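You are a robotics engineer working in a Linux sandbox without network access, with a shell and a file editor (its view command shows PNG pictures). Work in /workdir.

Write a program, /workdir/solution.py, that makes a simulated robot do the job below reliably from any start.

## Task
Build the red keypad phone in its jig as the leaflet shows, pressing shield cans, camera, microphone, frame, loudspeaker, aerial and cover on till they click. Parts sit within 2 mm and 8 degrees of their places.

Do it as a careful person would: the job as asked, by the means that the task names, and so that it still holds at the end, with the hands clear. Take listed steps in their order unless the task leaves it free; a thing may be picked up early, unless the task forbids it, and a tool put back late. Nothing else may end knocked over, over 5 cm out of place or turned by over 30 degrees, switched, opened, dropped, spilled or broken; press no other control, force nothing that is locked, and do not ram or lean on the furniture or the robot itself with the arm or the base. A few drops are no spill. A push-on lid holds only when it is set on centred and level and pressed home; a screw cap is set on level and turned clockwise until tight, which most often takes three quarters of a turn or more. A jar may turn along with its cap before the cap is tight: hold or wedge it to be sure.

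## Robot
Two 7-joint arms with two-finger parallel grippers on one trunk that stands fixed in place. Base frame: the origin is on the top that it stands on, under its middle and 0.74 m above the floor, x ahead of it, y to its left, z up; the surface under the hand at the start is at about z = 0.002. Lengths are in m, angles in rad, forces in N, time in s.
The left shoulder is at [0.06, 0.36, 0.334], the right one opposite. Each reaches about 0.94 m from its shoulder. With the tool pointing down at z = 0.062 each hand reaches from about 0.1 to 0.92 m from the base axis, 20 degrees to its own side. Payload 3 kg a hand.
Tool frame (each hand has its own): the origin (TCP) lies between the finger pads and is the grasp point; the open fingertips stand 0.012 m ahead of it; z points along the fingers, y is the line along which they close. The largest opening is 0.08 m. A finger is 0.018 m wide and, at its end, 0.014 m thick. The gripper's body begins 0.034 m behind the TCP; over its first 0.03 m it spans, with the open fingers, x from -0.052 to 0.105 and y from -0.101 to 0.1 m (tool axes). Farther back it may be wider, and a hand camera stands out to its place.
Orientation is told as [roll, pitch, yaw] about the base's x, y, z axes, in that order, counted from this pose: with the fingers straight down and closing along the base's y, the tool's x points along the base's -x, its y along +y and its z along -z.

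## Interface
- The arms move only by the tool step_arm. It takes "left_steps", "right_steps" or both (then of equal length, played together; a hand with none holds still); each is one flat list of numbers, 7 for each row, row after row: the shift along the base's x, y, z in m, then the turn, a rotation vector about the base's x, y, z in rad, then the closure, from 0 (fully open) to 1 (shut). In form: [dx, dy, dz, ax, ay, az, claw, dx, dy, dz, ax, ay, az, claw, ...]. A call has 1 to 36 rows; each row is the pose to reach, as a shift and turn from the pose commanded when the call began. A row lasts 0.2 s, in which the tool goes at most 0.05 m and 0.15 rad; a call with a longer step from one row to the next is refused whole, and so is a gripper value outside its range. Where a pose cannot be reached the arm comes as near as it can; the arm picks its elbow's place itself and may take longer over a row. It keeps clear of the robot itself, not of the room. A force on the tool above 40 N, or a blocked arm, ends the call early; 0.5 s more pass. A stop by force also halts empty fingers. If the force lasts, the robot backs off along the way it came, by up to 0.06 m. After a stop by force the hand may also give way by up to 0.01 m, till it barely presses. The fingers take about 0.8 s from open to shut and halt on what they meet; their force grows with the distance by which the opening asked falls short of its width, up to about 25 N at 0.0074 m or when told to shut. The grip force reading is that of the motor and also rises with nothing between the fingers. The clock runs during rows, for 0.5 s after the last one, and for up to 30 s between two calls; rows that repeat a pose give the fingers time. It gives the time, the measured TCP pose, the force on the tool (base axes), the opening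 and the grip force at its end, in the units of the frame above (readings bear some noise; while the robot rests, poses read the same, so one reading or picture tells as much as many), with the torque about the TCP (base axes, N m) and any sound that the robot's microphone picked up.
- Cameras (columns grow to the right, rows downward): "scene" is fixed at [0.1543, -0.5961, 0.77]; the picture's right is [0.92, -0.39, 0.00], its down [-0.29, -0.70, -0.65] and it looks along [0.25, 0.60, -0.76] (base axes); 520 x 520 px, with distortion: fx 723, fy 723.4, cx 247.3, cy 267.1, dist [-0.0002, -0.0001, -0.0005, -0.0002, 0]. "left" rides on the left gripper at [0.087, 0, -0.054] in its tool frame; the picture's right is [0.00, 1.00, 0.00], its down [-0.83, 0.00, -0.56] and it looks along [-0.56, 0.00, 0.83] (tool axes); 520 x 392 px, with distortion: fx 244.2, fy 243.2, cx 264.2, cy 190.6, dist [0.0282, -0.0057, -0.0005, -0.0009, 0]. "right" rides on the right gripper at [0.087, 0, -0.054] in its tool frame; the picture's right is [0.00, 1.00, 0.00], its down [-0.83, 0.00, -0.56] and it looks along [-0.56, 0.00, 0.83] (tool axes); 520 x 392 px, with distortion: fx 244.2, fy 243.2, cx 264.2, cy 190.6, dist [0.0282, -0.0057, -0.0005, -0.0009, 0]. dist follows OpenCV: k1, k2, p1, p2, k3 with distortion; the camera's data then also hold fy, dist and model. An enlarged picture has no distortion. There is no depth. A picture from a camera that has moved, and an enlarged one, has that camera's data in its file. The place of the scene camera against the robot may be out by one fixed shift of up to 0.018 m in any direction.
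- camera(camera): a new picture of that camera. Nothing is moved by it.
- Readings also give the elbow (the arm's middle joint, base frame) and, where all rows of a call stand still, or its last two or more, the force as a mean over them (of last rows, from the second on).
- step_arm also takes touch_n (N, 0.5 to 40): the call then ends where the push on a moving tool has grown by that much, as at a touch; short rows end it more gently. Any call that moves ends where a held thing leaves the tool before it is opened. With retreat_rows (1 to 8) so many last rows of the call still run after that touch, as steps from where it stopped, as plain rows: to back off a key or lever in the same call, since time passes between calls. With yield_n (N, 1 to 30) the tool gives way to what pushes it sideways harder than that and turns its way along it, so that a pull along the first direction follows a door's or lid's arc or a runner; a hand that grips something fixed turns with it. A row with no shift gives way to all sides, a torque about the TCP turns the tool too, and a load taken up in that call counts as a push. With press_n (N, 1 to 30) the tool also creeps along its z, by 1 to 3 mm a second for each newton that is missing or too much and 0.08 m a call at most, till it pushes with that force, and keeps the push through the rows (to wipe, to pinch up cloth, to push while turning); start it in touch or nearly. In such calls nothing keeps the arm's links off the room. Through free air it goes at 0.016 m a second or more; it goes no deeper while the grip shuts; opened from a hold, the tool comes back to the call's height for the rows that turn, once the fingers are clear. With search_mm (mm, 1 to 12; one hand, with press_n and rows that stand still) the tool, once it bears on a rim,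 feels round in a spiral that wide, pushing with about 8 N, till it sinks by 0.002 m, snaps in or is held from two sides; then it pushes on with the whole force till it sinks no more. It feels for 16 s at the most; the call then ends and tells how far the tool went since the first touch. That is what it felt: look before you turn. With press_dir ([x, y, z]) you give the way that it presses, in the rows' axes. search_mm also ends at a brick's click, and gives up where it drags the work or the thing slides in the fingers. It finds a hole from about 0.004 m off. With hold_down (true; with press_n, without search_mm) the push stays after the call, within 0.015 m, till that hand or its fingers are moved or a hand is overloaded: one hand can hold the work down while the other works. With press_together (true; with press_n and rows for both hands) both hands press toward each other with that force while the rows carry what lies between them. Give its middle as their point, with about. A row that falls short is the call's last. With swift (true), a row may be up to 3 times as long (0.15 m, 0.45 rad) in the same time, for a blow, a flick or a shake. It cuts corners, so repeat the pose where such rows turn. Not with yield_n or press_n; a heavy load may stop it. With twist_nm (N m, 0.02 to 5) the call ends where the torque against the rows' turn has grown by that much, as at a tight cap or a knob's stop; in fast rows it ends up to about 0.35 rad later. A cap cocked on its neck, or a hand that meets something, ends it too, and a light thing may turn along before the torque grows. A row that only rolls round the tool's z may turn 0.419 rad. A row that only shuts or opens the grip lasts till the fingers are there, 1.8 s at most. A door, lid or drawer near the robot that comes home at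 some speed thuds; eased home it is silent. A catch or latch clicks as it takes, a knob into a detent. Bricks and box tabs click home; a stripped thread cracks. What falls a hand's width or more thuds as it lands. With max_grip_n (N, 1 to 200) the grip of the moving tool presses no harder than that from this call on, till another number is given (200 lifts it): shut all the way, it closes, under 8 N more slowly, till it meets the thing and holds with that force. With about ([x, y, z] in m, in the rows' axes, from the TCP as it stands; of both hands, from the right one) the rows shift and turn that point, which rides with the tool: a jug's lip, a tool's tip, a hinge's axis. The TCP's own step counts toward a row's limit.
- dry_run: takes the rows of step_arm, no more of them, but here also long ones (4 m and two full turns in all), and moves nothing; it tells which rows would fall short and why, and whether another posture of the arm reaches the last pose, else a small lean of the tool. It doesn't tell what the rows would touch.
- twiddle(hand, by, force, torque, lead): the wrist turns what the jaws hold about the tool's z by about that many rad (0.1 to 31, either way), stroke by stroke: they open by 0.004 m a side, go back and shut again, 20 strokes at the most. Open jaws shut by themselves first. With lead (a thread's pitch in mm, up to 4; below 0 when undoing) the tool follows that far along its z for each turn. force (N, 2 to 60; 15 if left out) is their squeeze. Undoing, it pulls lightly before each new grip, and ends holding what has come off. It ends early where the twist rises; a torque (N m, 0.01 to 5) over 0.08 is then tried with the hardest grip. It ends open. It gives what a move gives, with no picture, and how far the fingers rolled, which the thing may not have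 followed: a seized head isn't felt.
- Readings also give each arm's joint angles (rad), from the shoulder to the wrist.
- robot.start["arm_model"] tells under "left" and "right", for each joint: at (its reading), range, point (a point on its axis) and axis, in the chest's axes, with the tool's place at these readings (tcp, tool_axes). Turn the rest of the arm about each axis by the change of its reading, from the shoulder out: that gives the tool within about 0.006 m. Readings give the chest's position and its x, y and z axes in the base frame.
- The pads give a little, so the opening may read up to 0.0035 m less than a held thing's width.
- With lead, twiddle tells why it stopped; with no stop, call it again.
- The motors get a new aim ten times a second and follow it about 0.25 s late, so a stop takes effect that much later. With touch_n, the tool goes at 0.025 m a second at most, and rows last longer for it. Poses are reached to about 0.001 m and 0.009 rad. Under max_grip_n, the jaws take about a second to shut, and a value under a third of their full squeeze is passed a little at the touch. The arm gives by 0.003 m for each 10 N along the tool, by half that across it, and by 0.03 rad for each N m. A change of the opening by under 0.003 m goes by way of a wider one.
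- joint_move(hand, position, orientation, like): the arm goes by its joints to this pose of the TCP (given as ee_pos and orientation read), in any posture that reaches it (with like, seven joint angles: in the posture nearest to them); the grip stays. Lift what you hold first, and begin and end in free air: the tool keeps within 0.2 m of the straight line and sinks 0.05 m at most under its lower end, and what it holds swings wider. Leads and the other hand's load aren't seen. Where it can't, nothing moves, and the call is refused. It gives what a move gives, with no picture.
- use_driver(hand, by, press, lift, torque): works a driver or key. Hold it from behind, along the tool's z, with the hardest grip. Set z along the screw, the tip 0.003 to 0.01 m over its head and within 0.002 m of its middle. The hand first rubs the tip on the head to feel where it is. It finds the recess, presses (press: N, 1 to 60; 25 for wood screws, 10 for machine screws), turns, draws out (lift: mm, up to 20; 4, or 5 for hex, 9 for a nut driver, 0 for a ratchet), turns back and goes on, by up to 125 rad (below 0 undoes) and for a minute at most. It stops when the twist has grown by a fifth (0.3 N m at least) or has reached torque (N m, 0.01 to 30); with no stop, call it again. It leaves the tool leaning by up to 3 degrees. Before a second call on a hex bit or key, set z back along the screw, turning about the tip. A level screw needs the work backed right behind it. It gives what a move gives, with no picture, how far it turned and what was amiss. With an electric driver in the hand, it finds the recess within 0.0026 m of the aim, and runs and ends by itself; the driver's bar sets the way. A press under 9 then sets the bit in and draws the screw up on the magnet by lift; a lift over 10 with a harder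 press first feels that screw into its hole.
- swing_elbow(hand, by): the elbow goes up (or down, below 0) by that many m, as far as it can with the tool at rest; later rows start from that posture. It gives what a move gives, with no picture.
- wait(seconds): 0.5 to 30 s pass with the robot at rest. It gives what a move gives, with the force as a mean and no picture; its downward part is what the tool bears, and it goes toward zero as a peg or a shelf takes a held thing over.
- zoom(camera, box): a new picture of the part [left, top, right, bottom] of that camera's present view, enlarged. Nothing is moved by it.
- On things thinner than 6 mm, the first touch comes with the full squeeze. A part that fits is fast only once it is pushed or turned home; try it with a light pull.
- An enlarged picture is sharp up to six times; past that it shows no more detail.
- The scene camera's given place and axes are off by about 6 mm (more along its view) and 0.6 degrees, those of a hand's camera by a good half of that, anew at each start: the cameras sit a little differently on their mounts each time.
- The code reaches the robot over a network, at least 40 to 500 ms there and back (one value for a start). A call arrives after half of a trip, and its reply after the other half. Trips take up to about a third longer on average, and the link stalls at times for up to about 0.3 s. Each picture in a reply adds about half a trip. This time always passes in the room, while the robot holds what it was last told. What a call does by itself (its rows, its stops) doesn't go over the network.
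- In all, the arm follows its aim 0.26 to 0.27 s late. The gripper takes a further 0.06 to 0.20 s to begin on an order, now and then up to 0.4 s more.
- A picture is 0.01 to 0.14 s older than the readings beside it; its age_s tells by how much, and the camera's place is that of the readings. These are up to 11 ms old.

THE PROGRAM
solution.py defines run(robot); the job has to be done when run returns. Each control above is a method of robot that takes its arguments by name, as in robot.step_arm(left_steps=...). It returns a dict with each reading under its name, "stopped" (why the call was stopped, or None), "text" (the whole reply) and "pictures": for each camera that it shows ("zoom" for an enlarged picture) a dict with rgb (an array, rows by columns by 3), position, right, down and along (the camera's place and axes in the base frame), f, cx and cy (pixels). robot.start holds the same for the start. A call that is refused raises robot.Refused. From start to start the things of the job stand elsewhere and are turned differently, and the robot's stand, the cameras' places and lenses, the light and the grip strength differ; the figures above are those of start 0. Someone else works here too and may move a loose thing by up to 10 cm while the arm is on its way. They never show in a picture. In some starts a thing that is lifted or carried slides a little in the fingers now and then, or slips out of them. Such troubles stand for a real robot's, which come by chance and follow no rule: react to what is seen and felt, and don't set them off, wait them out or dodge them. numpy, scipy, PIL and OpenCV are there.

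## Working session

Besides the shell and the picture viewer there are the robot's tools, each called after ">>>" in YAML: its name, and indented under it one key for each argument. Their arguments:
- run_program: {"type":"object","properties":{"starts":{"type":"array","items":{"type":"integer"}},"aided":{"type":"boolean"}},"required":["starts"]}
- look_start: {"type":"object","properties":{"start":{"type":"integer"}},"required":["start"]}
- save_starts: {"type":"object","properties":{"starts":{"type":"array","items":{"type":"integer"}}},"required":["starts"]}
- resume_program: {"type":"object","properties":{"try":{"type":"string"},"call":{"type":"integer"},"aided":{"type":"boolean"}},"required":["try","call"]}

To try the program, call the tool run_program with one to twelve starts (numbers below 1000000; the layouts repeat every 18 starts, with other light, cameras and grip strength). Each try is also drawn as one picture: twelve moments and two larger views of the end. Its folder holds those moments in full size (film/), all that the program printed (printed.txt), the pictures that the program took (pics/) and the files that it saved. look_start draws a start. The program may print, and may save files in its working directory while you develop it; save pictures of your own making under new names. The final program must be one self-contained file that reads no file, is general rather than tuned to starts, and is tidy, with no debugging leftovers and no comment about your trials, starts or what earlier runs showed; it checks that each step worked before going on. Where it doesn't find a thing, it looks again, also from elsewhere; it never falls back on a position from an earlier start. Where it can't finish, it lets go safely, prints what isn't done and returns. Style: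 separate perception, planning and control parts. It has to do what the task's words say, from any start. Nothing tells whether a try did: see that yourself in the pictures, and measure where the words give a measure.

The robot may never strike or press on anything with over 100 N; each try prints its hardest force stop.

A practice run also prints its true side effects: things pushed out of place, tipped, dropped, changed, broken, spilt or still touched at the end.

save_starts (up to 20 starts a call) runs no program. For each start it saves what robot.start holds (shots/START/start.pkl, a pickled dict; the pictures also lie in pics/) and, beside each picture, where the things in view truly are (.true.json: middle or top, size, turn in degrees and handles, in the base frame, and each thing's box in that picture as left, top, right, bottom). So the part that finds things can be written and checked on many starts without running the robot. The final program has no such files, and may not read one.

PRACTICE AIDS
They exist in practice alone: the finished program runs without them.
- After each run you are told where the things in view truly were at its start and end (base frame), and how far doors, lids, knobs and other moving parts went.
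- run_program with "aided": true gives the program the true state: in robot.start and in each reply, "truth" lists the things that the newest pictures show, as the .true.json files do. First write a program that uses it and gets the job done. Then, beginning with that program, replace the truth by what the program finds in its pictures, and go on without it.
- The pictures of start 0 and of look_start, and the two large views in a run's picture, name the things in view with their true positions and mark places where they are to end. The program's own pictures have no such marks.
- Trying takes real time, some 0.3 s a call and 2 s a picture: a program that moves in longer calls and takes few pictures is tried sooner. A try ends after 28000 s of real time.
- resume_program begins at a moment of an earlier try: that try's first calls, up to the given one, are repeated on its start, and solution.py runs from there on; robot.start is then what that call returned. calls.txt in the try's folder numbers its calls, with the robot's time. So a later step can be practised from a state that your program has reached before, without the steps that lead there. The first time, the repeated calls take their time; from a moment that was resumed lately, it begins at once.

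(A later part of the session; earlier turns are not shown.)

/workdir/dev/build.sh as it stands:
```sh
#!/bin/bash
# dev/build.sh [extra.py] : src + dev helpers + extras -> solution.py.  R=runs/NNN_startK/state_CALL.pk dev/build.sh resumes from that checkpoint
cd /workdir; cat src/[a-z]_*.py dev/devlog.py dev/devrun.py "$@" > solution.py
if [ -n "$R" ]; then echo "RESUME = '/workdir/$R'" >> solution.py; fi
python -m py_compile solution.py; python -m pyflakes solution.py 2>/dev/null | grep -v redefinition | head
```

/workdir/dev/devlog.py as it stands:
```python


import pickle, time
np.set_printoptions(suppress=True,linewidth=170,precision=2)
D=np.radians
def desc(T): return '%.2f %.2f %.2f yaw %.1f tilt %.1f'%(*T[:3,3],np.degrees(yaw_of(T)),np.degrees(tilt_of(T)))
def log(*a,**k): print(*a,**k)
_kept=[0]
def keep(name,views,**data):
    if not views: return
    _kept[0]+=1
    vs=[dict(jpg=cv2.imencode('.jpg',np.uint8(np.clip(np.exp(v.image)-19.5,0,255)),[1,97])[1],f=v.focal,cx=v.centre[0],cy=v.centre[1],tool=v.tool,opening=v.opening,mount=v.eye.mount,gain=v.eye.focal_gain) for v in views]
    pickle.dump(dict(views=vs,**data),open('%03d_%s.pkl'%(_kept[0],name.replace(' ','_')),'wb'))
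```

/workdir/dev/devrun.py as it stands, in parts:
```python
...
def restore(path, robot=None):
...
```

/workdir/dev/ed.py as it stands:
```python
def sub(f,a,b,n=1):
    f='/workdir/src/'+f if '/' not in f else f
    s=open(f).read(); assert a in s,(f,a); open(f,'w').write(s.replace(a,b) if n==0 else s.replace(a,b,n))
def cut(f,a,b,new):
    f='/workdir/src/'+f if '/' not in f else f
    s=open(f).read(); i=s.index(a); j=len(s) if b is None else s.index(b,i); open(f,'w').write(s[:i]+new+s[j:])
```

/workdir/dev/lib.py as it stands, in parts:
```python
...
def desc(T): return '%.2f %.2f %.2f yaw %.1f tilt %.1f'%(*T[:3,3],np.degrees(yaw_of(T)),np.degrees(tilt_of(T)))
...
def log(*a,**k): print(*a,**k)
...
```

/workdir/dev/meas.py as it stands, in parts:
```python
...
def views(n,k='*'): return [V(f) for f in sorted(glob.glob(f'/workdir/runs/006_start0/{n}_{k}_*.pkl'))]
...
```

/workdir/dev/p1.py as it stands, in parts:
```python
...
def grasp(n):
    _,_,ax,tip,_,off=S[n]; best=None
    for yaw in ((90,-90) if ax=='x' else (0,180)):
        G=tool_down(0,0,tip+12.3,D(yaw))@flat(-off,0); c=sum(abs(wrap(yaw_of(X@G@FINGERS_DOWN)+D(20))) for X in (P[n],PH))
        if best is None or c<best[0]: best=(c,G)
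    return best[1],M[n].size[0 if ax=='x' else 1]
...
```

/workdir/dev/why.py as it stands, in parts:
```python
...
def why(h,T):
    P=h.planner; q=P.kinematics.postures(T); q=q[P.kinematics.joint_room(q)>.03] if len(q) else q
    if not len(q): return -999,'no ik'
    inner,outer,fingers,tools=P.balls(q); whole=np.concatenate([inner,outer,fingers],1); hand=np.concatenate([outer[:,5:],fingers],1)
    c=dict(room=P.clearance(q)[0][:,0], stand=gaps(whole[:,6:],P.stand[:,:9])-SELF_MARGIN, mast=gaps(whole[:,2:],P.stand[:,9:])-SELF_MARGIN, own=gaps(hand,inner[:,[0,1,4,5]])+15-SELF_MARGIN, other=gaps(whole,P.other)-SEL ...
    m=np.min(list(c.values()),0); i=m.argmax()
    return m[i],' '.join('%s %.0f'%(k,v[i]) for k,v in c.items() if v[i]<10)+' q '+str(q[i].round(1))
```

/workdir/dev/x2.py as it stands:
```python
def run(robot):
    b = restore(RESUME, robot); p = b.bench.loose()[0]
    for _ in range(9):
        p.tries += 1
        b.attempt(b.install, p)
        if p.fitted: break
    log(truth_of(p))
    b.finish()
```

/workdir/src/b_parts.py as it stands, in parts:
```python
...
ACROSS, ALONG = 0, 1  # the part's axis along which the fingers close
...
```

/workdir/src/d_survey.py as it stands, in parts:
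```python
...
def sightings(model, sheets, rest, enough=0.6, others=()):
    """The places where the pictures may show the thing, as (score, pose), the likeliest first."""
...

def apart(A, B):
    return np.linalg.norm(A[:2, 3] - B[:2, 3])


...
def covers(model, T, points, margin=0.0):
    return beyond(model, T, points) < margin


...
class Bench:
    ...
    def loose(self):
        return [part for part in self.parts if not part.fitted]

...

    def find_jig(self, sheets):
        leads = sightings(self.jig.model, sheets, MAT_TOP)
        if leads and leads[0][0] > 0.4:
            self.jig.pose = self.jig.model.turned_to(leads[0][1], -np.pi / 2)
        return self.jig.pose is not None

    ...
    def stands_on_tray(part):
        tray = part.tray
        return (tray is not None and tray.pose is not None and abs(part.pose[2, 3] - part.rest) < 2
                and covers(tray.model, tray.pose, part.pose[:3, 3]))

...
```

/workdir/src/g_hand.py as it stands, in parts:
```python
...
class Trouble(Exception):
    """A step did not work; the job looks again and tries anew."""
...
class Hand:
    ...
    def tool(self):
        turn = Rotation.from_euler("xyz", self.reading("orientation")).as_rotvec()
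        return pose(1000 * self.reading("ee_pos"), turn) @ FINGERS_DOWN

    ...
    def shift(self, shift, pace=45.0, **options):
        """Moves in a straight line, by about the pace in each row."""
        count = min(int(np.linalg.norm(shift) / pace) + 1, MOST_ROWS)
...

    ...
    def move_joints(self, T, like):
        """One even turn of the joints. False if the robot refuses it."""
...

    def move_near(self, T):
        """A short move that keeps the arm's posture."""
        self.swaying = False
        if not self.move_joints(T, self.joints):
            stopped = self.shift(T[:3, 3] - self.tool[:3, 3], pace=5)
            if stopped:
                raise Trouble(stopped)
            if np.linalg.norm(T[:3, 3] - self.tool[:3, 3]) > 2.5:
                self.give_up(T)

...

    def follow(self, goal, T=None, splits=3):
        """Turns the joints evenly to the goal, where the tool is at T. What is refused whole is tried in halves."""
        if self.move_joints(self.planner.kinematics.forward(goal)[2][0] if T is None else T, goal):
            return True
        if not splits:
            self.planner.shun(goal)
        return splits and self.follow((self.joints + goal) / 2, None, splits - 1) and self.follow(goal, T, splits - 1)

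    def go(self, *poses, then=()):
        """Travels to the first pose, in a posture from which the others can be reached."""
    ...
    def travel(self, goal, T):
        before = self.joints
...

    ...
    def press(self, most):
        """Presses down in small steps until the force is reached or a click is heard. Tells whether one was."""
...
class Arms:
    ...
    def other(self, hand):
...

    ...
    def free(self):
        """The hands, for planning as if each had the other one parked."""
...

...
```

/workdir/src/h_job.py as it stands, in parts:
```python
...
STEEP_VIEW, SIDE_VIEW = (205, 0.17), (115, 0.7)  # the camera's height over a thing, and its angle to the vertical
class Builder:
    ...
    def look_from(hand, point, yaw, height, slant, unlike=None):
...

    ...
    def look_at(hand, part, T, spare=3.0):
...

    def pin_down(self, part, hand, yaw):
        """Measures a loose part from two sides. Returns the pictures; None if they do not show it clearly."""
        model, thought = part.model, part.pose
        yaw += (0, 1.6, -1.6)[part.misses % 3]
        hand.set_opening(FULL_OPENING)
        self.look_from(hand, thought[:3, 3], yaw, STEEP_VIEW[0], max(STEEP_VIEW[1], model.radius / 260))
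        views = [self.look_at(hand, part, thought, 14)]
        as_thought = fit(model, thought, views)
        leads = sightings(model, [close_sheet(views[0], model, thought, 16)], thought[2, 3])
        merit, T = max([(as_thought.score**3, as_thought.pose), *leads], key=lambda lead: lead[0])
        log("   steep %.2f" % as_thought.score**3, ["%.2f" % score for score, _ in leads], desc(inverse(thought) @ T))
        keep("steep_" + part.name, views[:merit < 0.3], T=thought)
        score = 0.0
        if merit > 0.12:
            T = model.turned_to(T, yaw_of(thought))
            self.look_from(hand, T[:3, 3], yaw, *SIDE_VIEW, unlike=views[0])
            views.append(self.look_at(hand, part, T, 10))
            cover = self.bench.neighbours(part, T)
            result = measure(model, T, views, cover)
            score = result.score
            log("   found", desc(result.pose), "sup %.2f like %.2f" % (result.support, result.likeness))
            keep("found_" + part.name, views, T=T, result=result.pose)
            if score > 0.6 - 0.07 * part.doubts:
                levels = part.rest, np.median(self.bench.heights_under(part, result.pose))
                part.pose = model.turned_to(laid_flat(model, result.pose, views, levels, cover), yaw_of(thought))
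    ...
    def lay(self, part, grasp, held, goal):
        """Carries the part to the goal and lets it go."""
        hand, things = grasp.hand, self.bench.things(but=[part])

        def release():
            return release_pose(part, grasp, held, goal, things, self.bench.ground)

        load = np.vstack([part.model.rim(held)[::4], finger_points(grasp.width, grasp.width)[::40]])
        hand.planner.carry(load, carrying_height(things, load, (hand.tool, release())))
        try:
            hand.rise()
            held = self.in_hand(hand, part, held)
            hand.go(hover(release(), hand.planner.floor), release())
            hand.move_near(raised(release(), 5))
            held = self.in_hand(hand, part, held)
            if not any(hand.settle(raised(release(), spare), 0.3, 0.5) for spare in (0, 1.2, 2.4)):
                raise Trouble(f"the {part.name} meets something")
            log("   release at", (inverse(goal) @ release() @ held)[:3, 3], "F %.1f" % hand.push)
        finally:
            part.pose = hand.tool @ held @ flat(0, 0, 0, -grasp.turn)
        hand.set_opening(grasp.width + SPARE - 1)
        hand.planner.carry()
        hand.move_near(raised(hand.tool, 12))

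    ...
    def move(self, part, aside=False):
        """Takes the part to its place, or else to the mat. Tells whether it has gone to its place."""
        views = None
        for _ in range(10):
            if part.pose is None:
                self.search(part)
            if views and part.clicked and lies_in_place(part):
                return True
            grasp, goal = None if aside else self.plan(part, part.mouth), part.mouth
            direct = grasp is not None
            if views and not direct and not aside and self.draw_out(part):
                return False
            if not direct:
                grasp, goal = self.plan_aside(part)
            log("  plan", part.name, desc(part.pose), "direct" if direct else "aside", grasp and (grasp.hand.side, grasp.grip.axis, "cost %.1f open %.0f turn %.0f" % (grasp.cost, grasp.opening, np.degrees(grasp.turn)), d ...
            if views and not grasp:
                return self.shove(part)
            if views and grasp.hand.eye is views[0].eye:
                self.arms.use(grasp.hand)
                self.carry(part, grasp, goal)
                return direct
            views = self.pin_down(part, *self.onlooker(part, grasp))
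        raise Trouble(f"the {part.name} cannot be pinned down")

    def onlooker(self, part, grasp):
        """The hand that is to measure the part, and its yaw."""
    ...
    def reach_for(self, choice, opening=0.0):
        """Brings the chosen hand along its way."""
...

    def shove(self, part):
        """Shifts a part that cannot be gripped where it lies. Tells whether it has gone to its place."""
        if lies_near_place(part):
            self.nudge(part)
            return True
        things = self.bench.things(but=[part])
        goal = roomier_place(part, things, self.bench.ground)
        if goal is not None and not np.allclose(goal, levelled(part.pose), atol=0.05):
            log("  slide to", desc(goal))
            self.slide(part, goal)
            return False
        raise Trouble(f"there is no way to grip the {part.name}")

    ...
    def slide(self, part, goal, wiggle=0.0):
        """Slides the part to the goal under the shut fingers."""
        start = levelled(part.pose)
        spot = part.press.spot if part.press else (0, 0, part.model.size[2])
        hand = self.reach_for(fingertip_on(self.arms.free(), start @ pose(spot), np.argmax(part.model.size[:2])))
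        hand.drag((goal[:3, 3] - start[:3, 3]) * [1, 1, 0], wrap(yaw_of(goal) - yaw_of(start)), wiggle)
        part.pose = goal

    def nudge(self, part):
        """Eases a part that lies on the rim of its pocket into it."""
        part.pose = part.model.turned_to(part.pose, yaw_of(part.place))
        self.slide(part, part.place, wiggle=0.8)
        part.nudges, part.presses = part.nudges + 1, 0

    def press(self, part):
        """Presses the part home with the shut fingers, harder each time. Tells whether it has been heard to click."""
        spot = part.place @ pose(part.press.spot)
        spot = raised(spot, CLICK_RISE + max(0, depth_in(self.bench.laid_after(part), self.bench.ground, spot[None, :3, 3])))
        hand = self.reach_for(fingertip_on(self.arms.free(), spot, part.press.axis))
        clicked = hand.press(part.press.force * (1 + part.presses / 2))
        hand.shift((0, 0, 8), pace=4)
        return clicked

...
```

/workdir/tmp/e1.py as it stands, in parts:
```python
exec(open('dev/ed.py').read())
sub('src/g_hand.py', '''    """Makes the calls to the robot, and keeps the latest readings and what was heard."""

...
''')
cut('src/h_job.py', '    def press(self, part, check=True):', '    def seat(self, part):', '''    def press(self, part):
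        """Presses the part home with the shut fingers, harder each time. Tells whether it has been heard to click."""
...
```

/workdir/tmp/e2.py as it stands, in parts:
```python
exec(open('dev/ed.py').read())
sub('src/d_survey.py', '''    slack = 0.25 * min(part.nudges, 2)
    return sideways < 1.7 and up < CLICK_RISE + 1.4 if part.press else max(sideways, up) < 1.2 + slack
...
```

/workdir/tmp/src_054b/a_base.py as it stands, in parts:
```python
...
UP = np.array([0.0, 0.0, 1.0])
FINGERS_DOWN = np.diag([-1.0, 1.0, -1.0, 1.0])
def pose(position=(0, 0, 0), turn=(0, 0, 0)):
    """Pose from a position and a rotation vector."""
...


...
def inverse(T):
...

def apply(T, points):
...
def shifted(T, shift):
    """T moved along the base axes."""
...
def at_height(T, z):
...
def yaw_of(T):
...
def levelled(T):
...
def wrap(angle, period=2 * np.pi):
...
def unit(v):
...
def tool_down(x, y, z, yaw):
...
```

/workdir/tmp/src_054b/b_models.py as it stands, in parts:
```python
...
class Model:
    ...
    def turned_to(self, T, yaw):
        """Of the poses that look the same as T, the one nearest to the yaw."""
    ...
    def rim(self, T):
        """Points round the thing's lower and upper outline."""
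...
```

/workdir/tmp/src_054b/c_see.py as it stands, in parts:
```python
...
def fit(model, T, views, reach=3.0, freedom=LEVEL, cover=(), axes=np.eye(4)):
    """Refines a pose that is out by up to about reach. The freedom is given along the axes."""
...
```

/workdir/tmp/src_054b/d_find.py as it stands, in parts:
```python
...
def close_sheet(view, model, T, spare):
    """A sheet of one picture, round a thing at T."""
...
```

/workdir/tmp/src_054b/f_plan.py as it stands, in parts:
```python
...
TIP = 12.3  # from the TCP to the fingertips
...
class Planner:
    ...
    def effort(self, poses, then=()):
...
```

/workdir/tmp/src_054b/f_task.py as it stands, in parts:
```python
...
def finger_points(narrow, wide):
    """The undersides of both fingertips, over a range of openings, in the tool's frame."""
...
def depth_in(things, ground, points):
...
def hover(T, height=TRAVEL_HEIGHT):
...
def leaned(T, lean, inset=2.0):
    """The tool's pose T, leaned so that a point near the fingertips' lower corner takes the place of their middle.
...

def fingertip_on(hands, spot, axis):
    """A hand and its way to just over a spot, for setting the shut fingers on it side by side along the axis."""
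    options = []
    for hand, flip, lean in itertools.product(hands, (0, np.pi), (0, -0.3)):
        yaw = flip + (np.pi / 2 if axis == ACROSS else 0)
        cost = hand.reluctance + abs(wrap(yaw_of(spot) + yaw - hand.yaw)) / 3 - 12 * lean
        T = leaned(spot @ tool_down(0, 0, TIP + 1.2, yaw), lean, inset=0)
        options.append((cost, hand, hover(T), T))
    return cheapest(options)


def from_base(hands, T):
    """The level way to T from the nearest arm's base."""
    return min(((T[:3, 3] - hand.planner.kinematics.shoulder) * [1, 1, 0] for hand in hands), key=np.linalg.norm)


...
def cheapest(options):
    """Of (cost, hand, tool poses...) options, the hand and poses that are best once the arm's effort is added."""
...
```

```bash
cd /workdir; cat > tmp/e3.py <<'EOF'
exec(open('dev/ed.py').read())
cut('src/g_hand.py', '    def move_near(self, T):', '    def follow(self', '''    def reach(self, T):
        """A short move that keeps the arm's posture. Tells whether the hand has got there."""
        self.swaying = False
        if self.move_joints(T, self.joints):
            return True
        stopped = self.shift(T[:3, 3] - self.tool[:3, 3], pace=5)
        if stopped:
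            raise Trouble(stopped)
        return np.linalg.norm(T[:3, 3] - self.tool[:3, 3]) < 2.5

    def move_near(self, T):
        if not self.reach(T):
            self.give_up(T)

    def give_up(self, *poses):
        self.planner.missed += poses
        raise Trouble(f"the {self.side} hand does not get there")

    def rise(self):
        """Goes up to the height for travel. Close to the arm's base, that may only be reached farther out."""
        T, outward = at_height(self.tool, self.planner.floor), unit(from_base([self], self.tool))
        if self.tool[2, 3] < T[2, 3] - 1.5 and not any(self.reach(shifted(T, out * outward)) for out in (0, 15, 35)):
            self.give_up(T)

''')
sub('src/h_job.py', 'hand.go(hover(release(), hand.planner.floor), release())', 'hand.go(hover(release(), hand.planner.floor), release(), hover(release()))')
sub('src/h_job.py', '''        as_thought = fit(model, thought, views)
        leads = sightings(model, [close_sheet(views[0], model, thought, 16)], thought[2, 3])
        merit, T = max([(as_thought.score**3, as_thought.pose), *leads], key=lambda lead: lead[0])
        log("   steep %.2f" % as_thought.score**3, ["%.2f" % score for score, _ in leads], desc(inverse(thought) @ T))
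''', '''        merit, T = locate(model, thought, views[0])
        log("   steep %.2f" % merit, desc(inverse(thought) @ T))
''')
sub('src/h_job.py', '''            T = model.turned_to(T, yaw_of(thought))
            self.look_from(hand, T[:3, 3], yaw, *SIDE_VIEW, unlike=views[0])
''', '''            for other in self.bench.close_to(part, T):
                self.update(other, hand)
            self.look_from(hand, T[:3, 3], yaw, *SIDE_VIEW, unlike=views[0])
''')
sub('src/h_job.py', '''    def pin_down(self, part, hand, yaw):''', '''    def update(self, part, hand):
        """Corrects a loose part's pose by a look from where the hand is."""
        merit, T = locate(part.model, part.pose, self.look_at(hand, part, part.pose, 14))
        log("   neighbour", part.name, "%.2f" % merit, desc(inverse(part.pose) @ T))
        if merit > 0.25:
            part.pose = T

    def pin_down(self, part, hand, yaw):''')
sub('src/d_survey.py', '''def apart(A, B):''', '''def locate(model, thought, view):
    """The merit and pose of the best match for a thing that lies a short way at most from where it is thought to."""
    as_thought = fit(model, thought, [view])
    leads = sightings(model, [close_sheet(view, model, thought, 16)], thought[2, 3])
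    merit, T = max([(as_thought.score**3, as_thought.pose), *leads], key=lambda lead: lead[0])
    return merit, model.turned_to(T, yaw_of(thought))


def apart(A, B):''')
sub('src/d_survey.py', '''    def find_jig(self, sheets):''', '''    def close_to(self, part, T):
        """The stray parts that the fingers may meet when they go for this one at T."""
        return [other for other in self.parts if other is not part and other.pose is not None and not other.placed
                and not self.stands_on_tray(other) and covers(other.model, other.pose, part.model.rim(T), 18).any()]

    def find_jig(self, sheets):''')
sub('src/h_job.py', '''        views = None
        for _ in range(10):''', '''        views, seen_by = None, []
        for _ in range(10):''')
sub('src/h_job.py', '''            if views and grasp.hand.eye is views[0].eye:''', '''            if views and grasp.hand.eye in seen_by:''')
sub('src/h_job.py', '''            views = self.pin_down(part, *self.onlooker(part, grasp))
''', '''            views = self.pin_down(part, *self.onlooker(part, grasp))
            seen_by = [*seen_by, views[0].eye] if views else []
''')
cut('src/f_task.py', 'def fingertip_on(', 'def from_base(', '''def fingertip_on(hands, spot, axis, things, ground):
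    """A hand and its way to just over a spot, for setting the shut fingers on it.

    They stand side by side along the axis, or at need in another way that keeps them clear of the things.
    """
    options = []
    for hand, eighth, lean in itertools.product(hands, range(8), (0, -0.3)):
        yaw = eighth * np.pi / 4 + (np.pi / 2 if axis == ACROSS else 0)
        cost = hand.reluctance + abs(wrap(yaw_of(spot) + yaw - hand.yaw)) / 3 - 12 * lean + 8 * bool(eighth % 4)
        T = leaned(spot @ tool_down(0, 0, TIP + 1.2, yaw), lean, inset=0)
        if eighth % 4 == 0 or depth_in(things, ground, apply(T, finger_points(0, 0))) < -0.7:
            options.append((cost, hand, hover(T), T))
    return cheapest(options)


''')
sub('src/h_job.py', '''        hand = self.reach_for(fingertip_on(self.arms.free(), start @ pose(spot), np.argmax(part.model.size[:2])))
''', '''        hand = self.touch(part, start @ pose(spot), np.argmax(part.model.size[:2]))
''')
sub('src/h_job.py', '''        hand = self.reach_for(fingertip_on(self.arms.free(), spot, part.press.axis))
''', '''        hand = self.touch(part, spot, part.press.axis)
''')
sub('src/h_job.py', '''    def shove(self, part):''', '''    def touch(self, part, spot, axis):
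        """Brings a hand's shut fingers just over a spot on the part."""
        things = self.bench.things(but=[part])
        return self.reach_for(fingertip_on(self.arms.free(), spot, axis, things, self.bench.ground))

    def shove(self, part):''')
sub('src/h_job.py', '''        self.slide(part, part.place, wiggle=0.8)
        part.nudges, part.presses = part.nudges + 1, 0
''', '''        part.nudges, part.presses = part.nudges + 1, 0
        self.slide(part, part.place, wiggle=0.8)
''')
EOF
python tmp/e3.py; dev/build.sh; cat > tmp/t13.py <<'EOF'
exec(open('dev/off.py').read()); exec(open('dev/why.py').read())
b=restore('runs/055_start40/state_0870.pk'); p=b.bench.loose()[0]; print(p.name, desc(p.pose))
spot=levelled(p.pose)@pose((0,0,.8))
c=fingertip_on(b.arms.free(), spot, 1, b.bench.things(but=[p]), b.bench.ground); print(c and (c[0].side, desc(c[-1]@FINGERS_DOWN)))
h=b.arms.hands[0]
for yaw in range(-180,180,30):
    for lean in (0,-0.3,0.3):
        T=leaned(tool_down(*spot[:3,3]+(TIP+1.2)*UP, np.radians(yaw)),lean,0); print(yaw,lean,'%.1f'%h.planner.effort([hover(T),T]), end=' | ')
    print()
EOF
python tmp/t13.py
```

```text
SIM card 242.47 370.23 21.63 yaw -89.8 tilt 4.3
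('left', '242.47 370.23 35.93 yaw -179.8 tilt 0.0')
-180 0 3.7 | -180 -0.3 2.7 | -180 0.3 inf | 
-150 0 3.1 | -150 -0.3 2.1 | -150 0.3 inf | 
-120 0 inf | -120 -0.3 10.3 | -120 0.3 inf | 
-90 0 inf | -90 -0.3 inf | -90 0.3 inf | 
-60 0 inf | -60 -0.3 inf | -60 0.3 inf | 
-30 0 inf | -30 -0.3 inf | -30 0.3 7.5 | 
0 0 inf | 0 -0.3 inf | 0 0.3 inf | 
30 0 inf | 30 -0.3 inf | 30 0.3 11.0 | 
60 0 inf | 60 -0.3 inf | 60 0.3 10.3 | 
90 0 inf | 90 -0.3 inf | 90 0.3 inf | 
120 0 inf | 120 -0.3 inf | 120 0.3 inf | 
150 0 3.9 | 150 -0.3 2.4 | 150 0.3 inf | 
```

```bash
cd /workdir; for f in runs/04[157]*/printed.txt runs/05[45]*/printed.txt; do awk -v f=$f '/^== /{p=($2=="SIM")} p&&/release at/{r=r" rel "$(NF-2)} p&&/RESULT/{for(i=1;i<=NF;i++) if($i=="misfit") r=r" ("$(i+1)","$(i+2)")"} END{if(r) print substr(f,6,12), r}' $f; done | cut -c1-150
```

```text
041_start2/p  rel 7.35] (0.50,0.10)
041_start5/p  rel 6.95] (1.08,2.39)
041_start6/p  rel 7.73] (1.33,1.83)
041_start8/p  rel 7.06] (0.49,0.27)
041_start9/p  rel 7.25] (0.37,0.16)
045_start1/p  rel 6.38] (0.55,0.12)
045_start10/  rel 7.28] (0.56,0.04)
045_start11/  rel 5.35] (0.53,0.18)
045_start5/p  rel 7.27] (0.39,-0.06)
047_start13/  rel 7.43] (0.40,0.17)
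047_start16/  rel 7.27] (0.41,0.35)
047_start17/  rel 7.73] (0.26,0.33)
047_start4/p  rel 7.43] (0.49,0.49)
047_start6/p  rel 7.67] (0.36,0.36)
054_start14/  rel 7.33] (0.35,0.09)
054_start18/  rel 7.67] (0.37,0.23)
054_start19/  rel 5.91] (0.22,0.01)
054_start20/  rel 7.4] (1.35,1.53) (0.28,0.04)
054_start22/  rel 7.58] (0.51,0.22)
054_start25/  rel 6.91] (0.51,0.99)
055_start23/  rel 7.16] (0.59,0.18)
055_start24/  rel 7.77] (0.41,0.64)
055_start40/  rel 7.53] (0.58,1.81) (0.72,1.65) (0.76,1.78) (0.78,1.72) (0.80,1.61) (0.76,1.72) (0.79,1.72) (24.25,0.96)
```

```bash
cd /workdir; R=runs/055_start30/state_0193.pk dev/build.sh dev/x2.py
```

```text
(no output)
```

>>> resume_program:
  try: "055_start30"
  call: 193
  aided: true

```text
start 30: the program ran to its end; ended at 340 s after 18 calls; force stops 0; side effects: none; picture: runs/056_start30/film.png
truly, at the start (base frame, m): front shell middle [0.437, 0.563, 0.006], turned 0.0 degrees; keypad middle [0.228, 0.466, 0.015], turned -81.0 degrees; display middle [0.22, 0.546, 0.015], turned -88.0 degrees; earpiece middle [0.34, 0.245, 0.015], turned -86.0 degrees; circuit board middle [0.212, 0.627, 0.015], turned -82.0 degrees; vibration motor middle [0.3, 0.15, 0.015], turned -86.0 degrees; earphone jack middle [0.303, 0.106, 0.016], turned -86.0 degrees; torch module middle [0.246, 0.241, 0.016], turned -86.0 degrees; sim card middle [0.254, 0.115, 0.013], turned -86.0 degrees; phone battery middle [0.429, 0.096, 0.006], turned -30.0 degrees; large shield can middle [0.346, 0.367, 0.012], turned 102.0 degrees; small shield can middle [0.346, 0.151, 0.012], turned -86.0 degrees; phone camera middle [0.349, 0.109, 0.016], turned -86.0 degrees; inner frame middle [0.435, 0.413, 0.005],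 turned -13.0 degrees; round loudspeaker middle [0.297, 0.2, 0.016], turned -86.0 degrees; aerial middle [0.25, 0.179, 0.015], turned -86.0 degrees
truly, at the end (base frame, m): front shell middle [0.315, 0.32, 0.016], turned -90.0 degrees; keypad middle [0.228, 0.466, 0.015], turned -81.0 degrees; display middle [0.22, 0.546, 0.015], turned -88.0 degrees; earpiece middle [0.34, 0.245, 0.015], turned -86.0 degrees; circuit board middle [0.212, 0.627, 0.015], turned -82.0 degrees; vibration motor middle [0.3, 0.15, 0.015], turned -86.0 degrees; earphone jack middle [0.303, 0.106, 0.016], turned -86.0 degrees; torch module middle [0.246, 0.241, 0.016], turned -86.0 degrees; sim card middle [0.254, 0.115, 0.013], turned -86.0 degrees; phone battery middle [0.429, 0.096, 0.006], turned -30.0 degrees; large shield can middle [0.345, 0.425, 0.003], turned 90.0 degrees; small shield can middle [0.346, 0.151, 0.012], turned -86.0 degrees; phone camera middle [0.349, 0.109, 0.016], turned -86.0 degrees; microphone middle [0.294, 0.246, 0.014], turned -86.0 degrees; inner frame middle [0.435, 0.413, 0.005], turned -13.0 degrees; round loudspeaker middle [0.297, 0.2, 0.016], turned -86.0 degrees
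 -- try front shell None call 193 real 162
refused
refused
      stopped stopped (left hand): the arm was blocked (arm near the robot's body); the commanded pose is now the measured one at call 199 joint_move
stopped (left hand): the arm was blocked (arm near the robot's body); the commanded pose is now the measured one
 -- try front shell true [315 320  16] yaw -90.0 tilt 0 call 199 real 168
   RESULT front shell [ 0.2   0.05 -0.2 ] [-0.16  0.23  0.  ] misfit 0.23 0.08 sup 0.81 like 0.92
true [315 320  16] yaw -90.0 tilt 0
Not fitted: earpiece, display, keypad, circuit board, small shield can, large shield can, microphone, camera, inner frame, aerial, vibration motor, loudspeaker, SIM card, torch, earphone jack, battery, back cover
clock 339.5
```

```bash
cd /workdir; dev/build.sh
```

```text
(no output)
```

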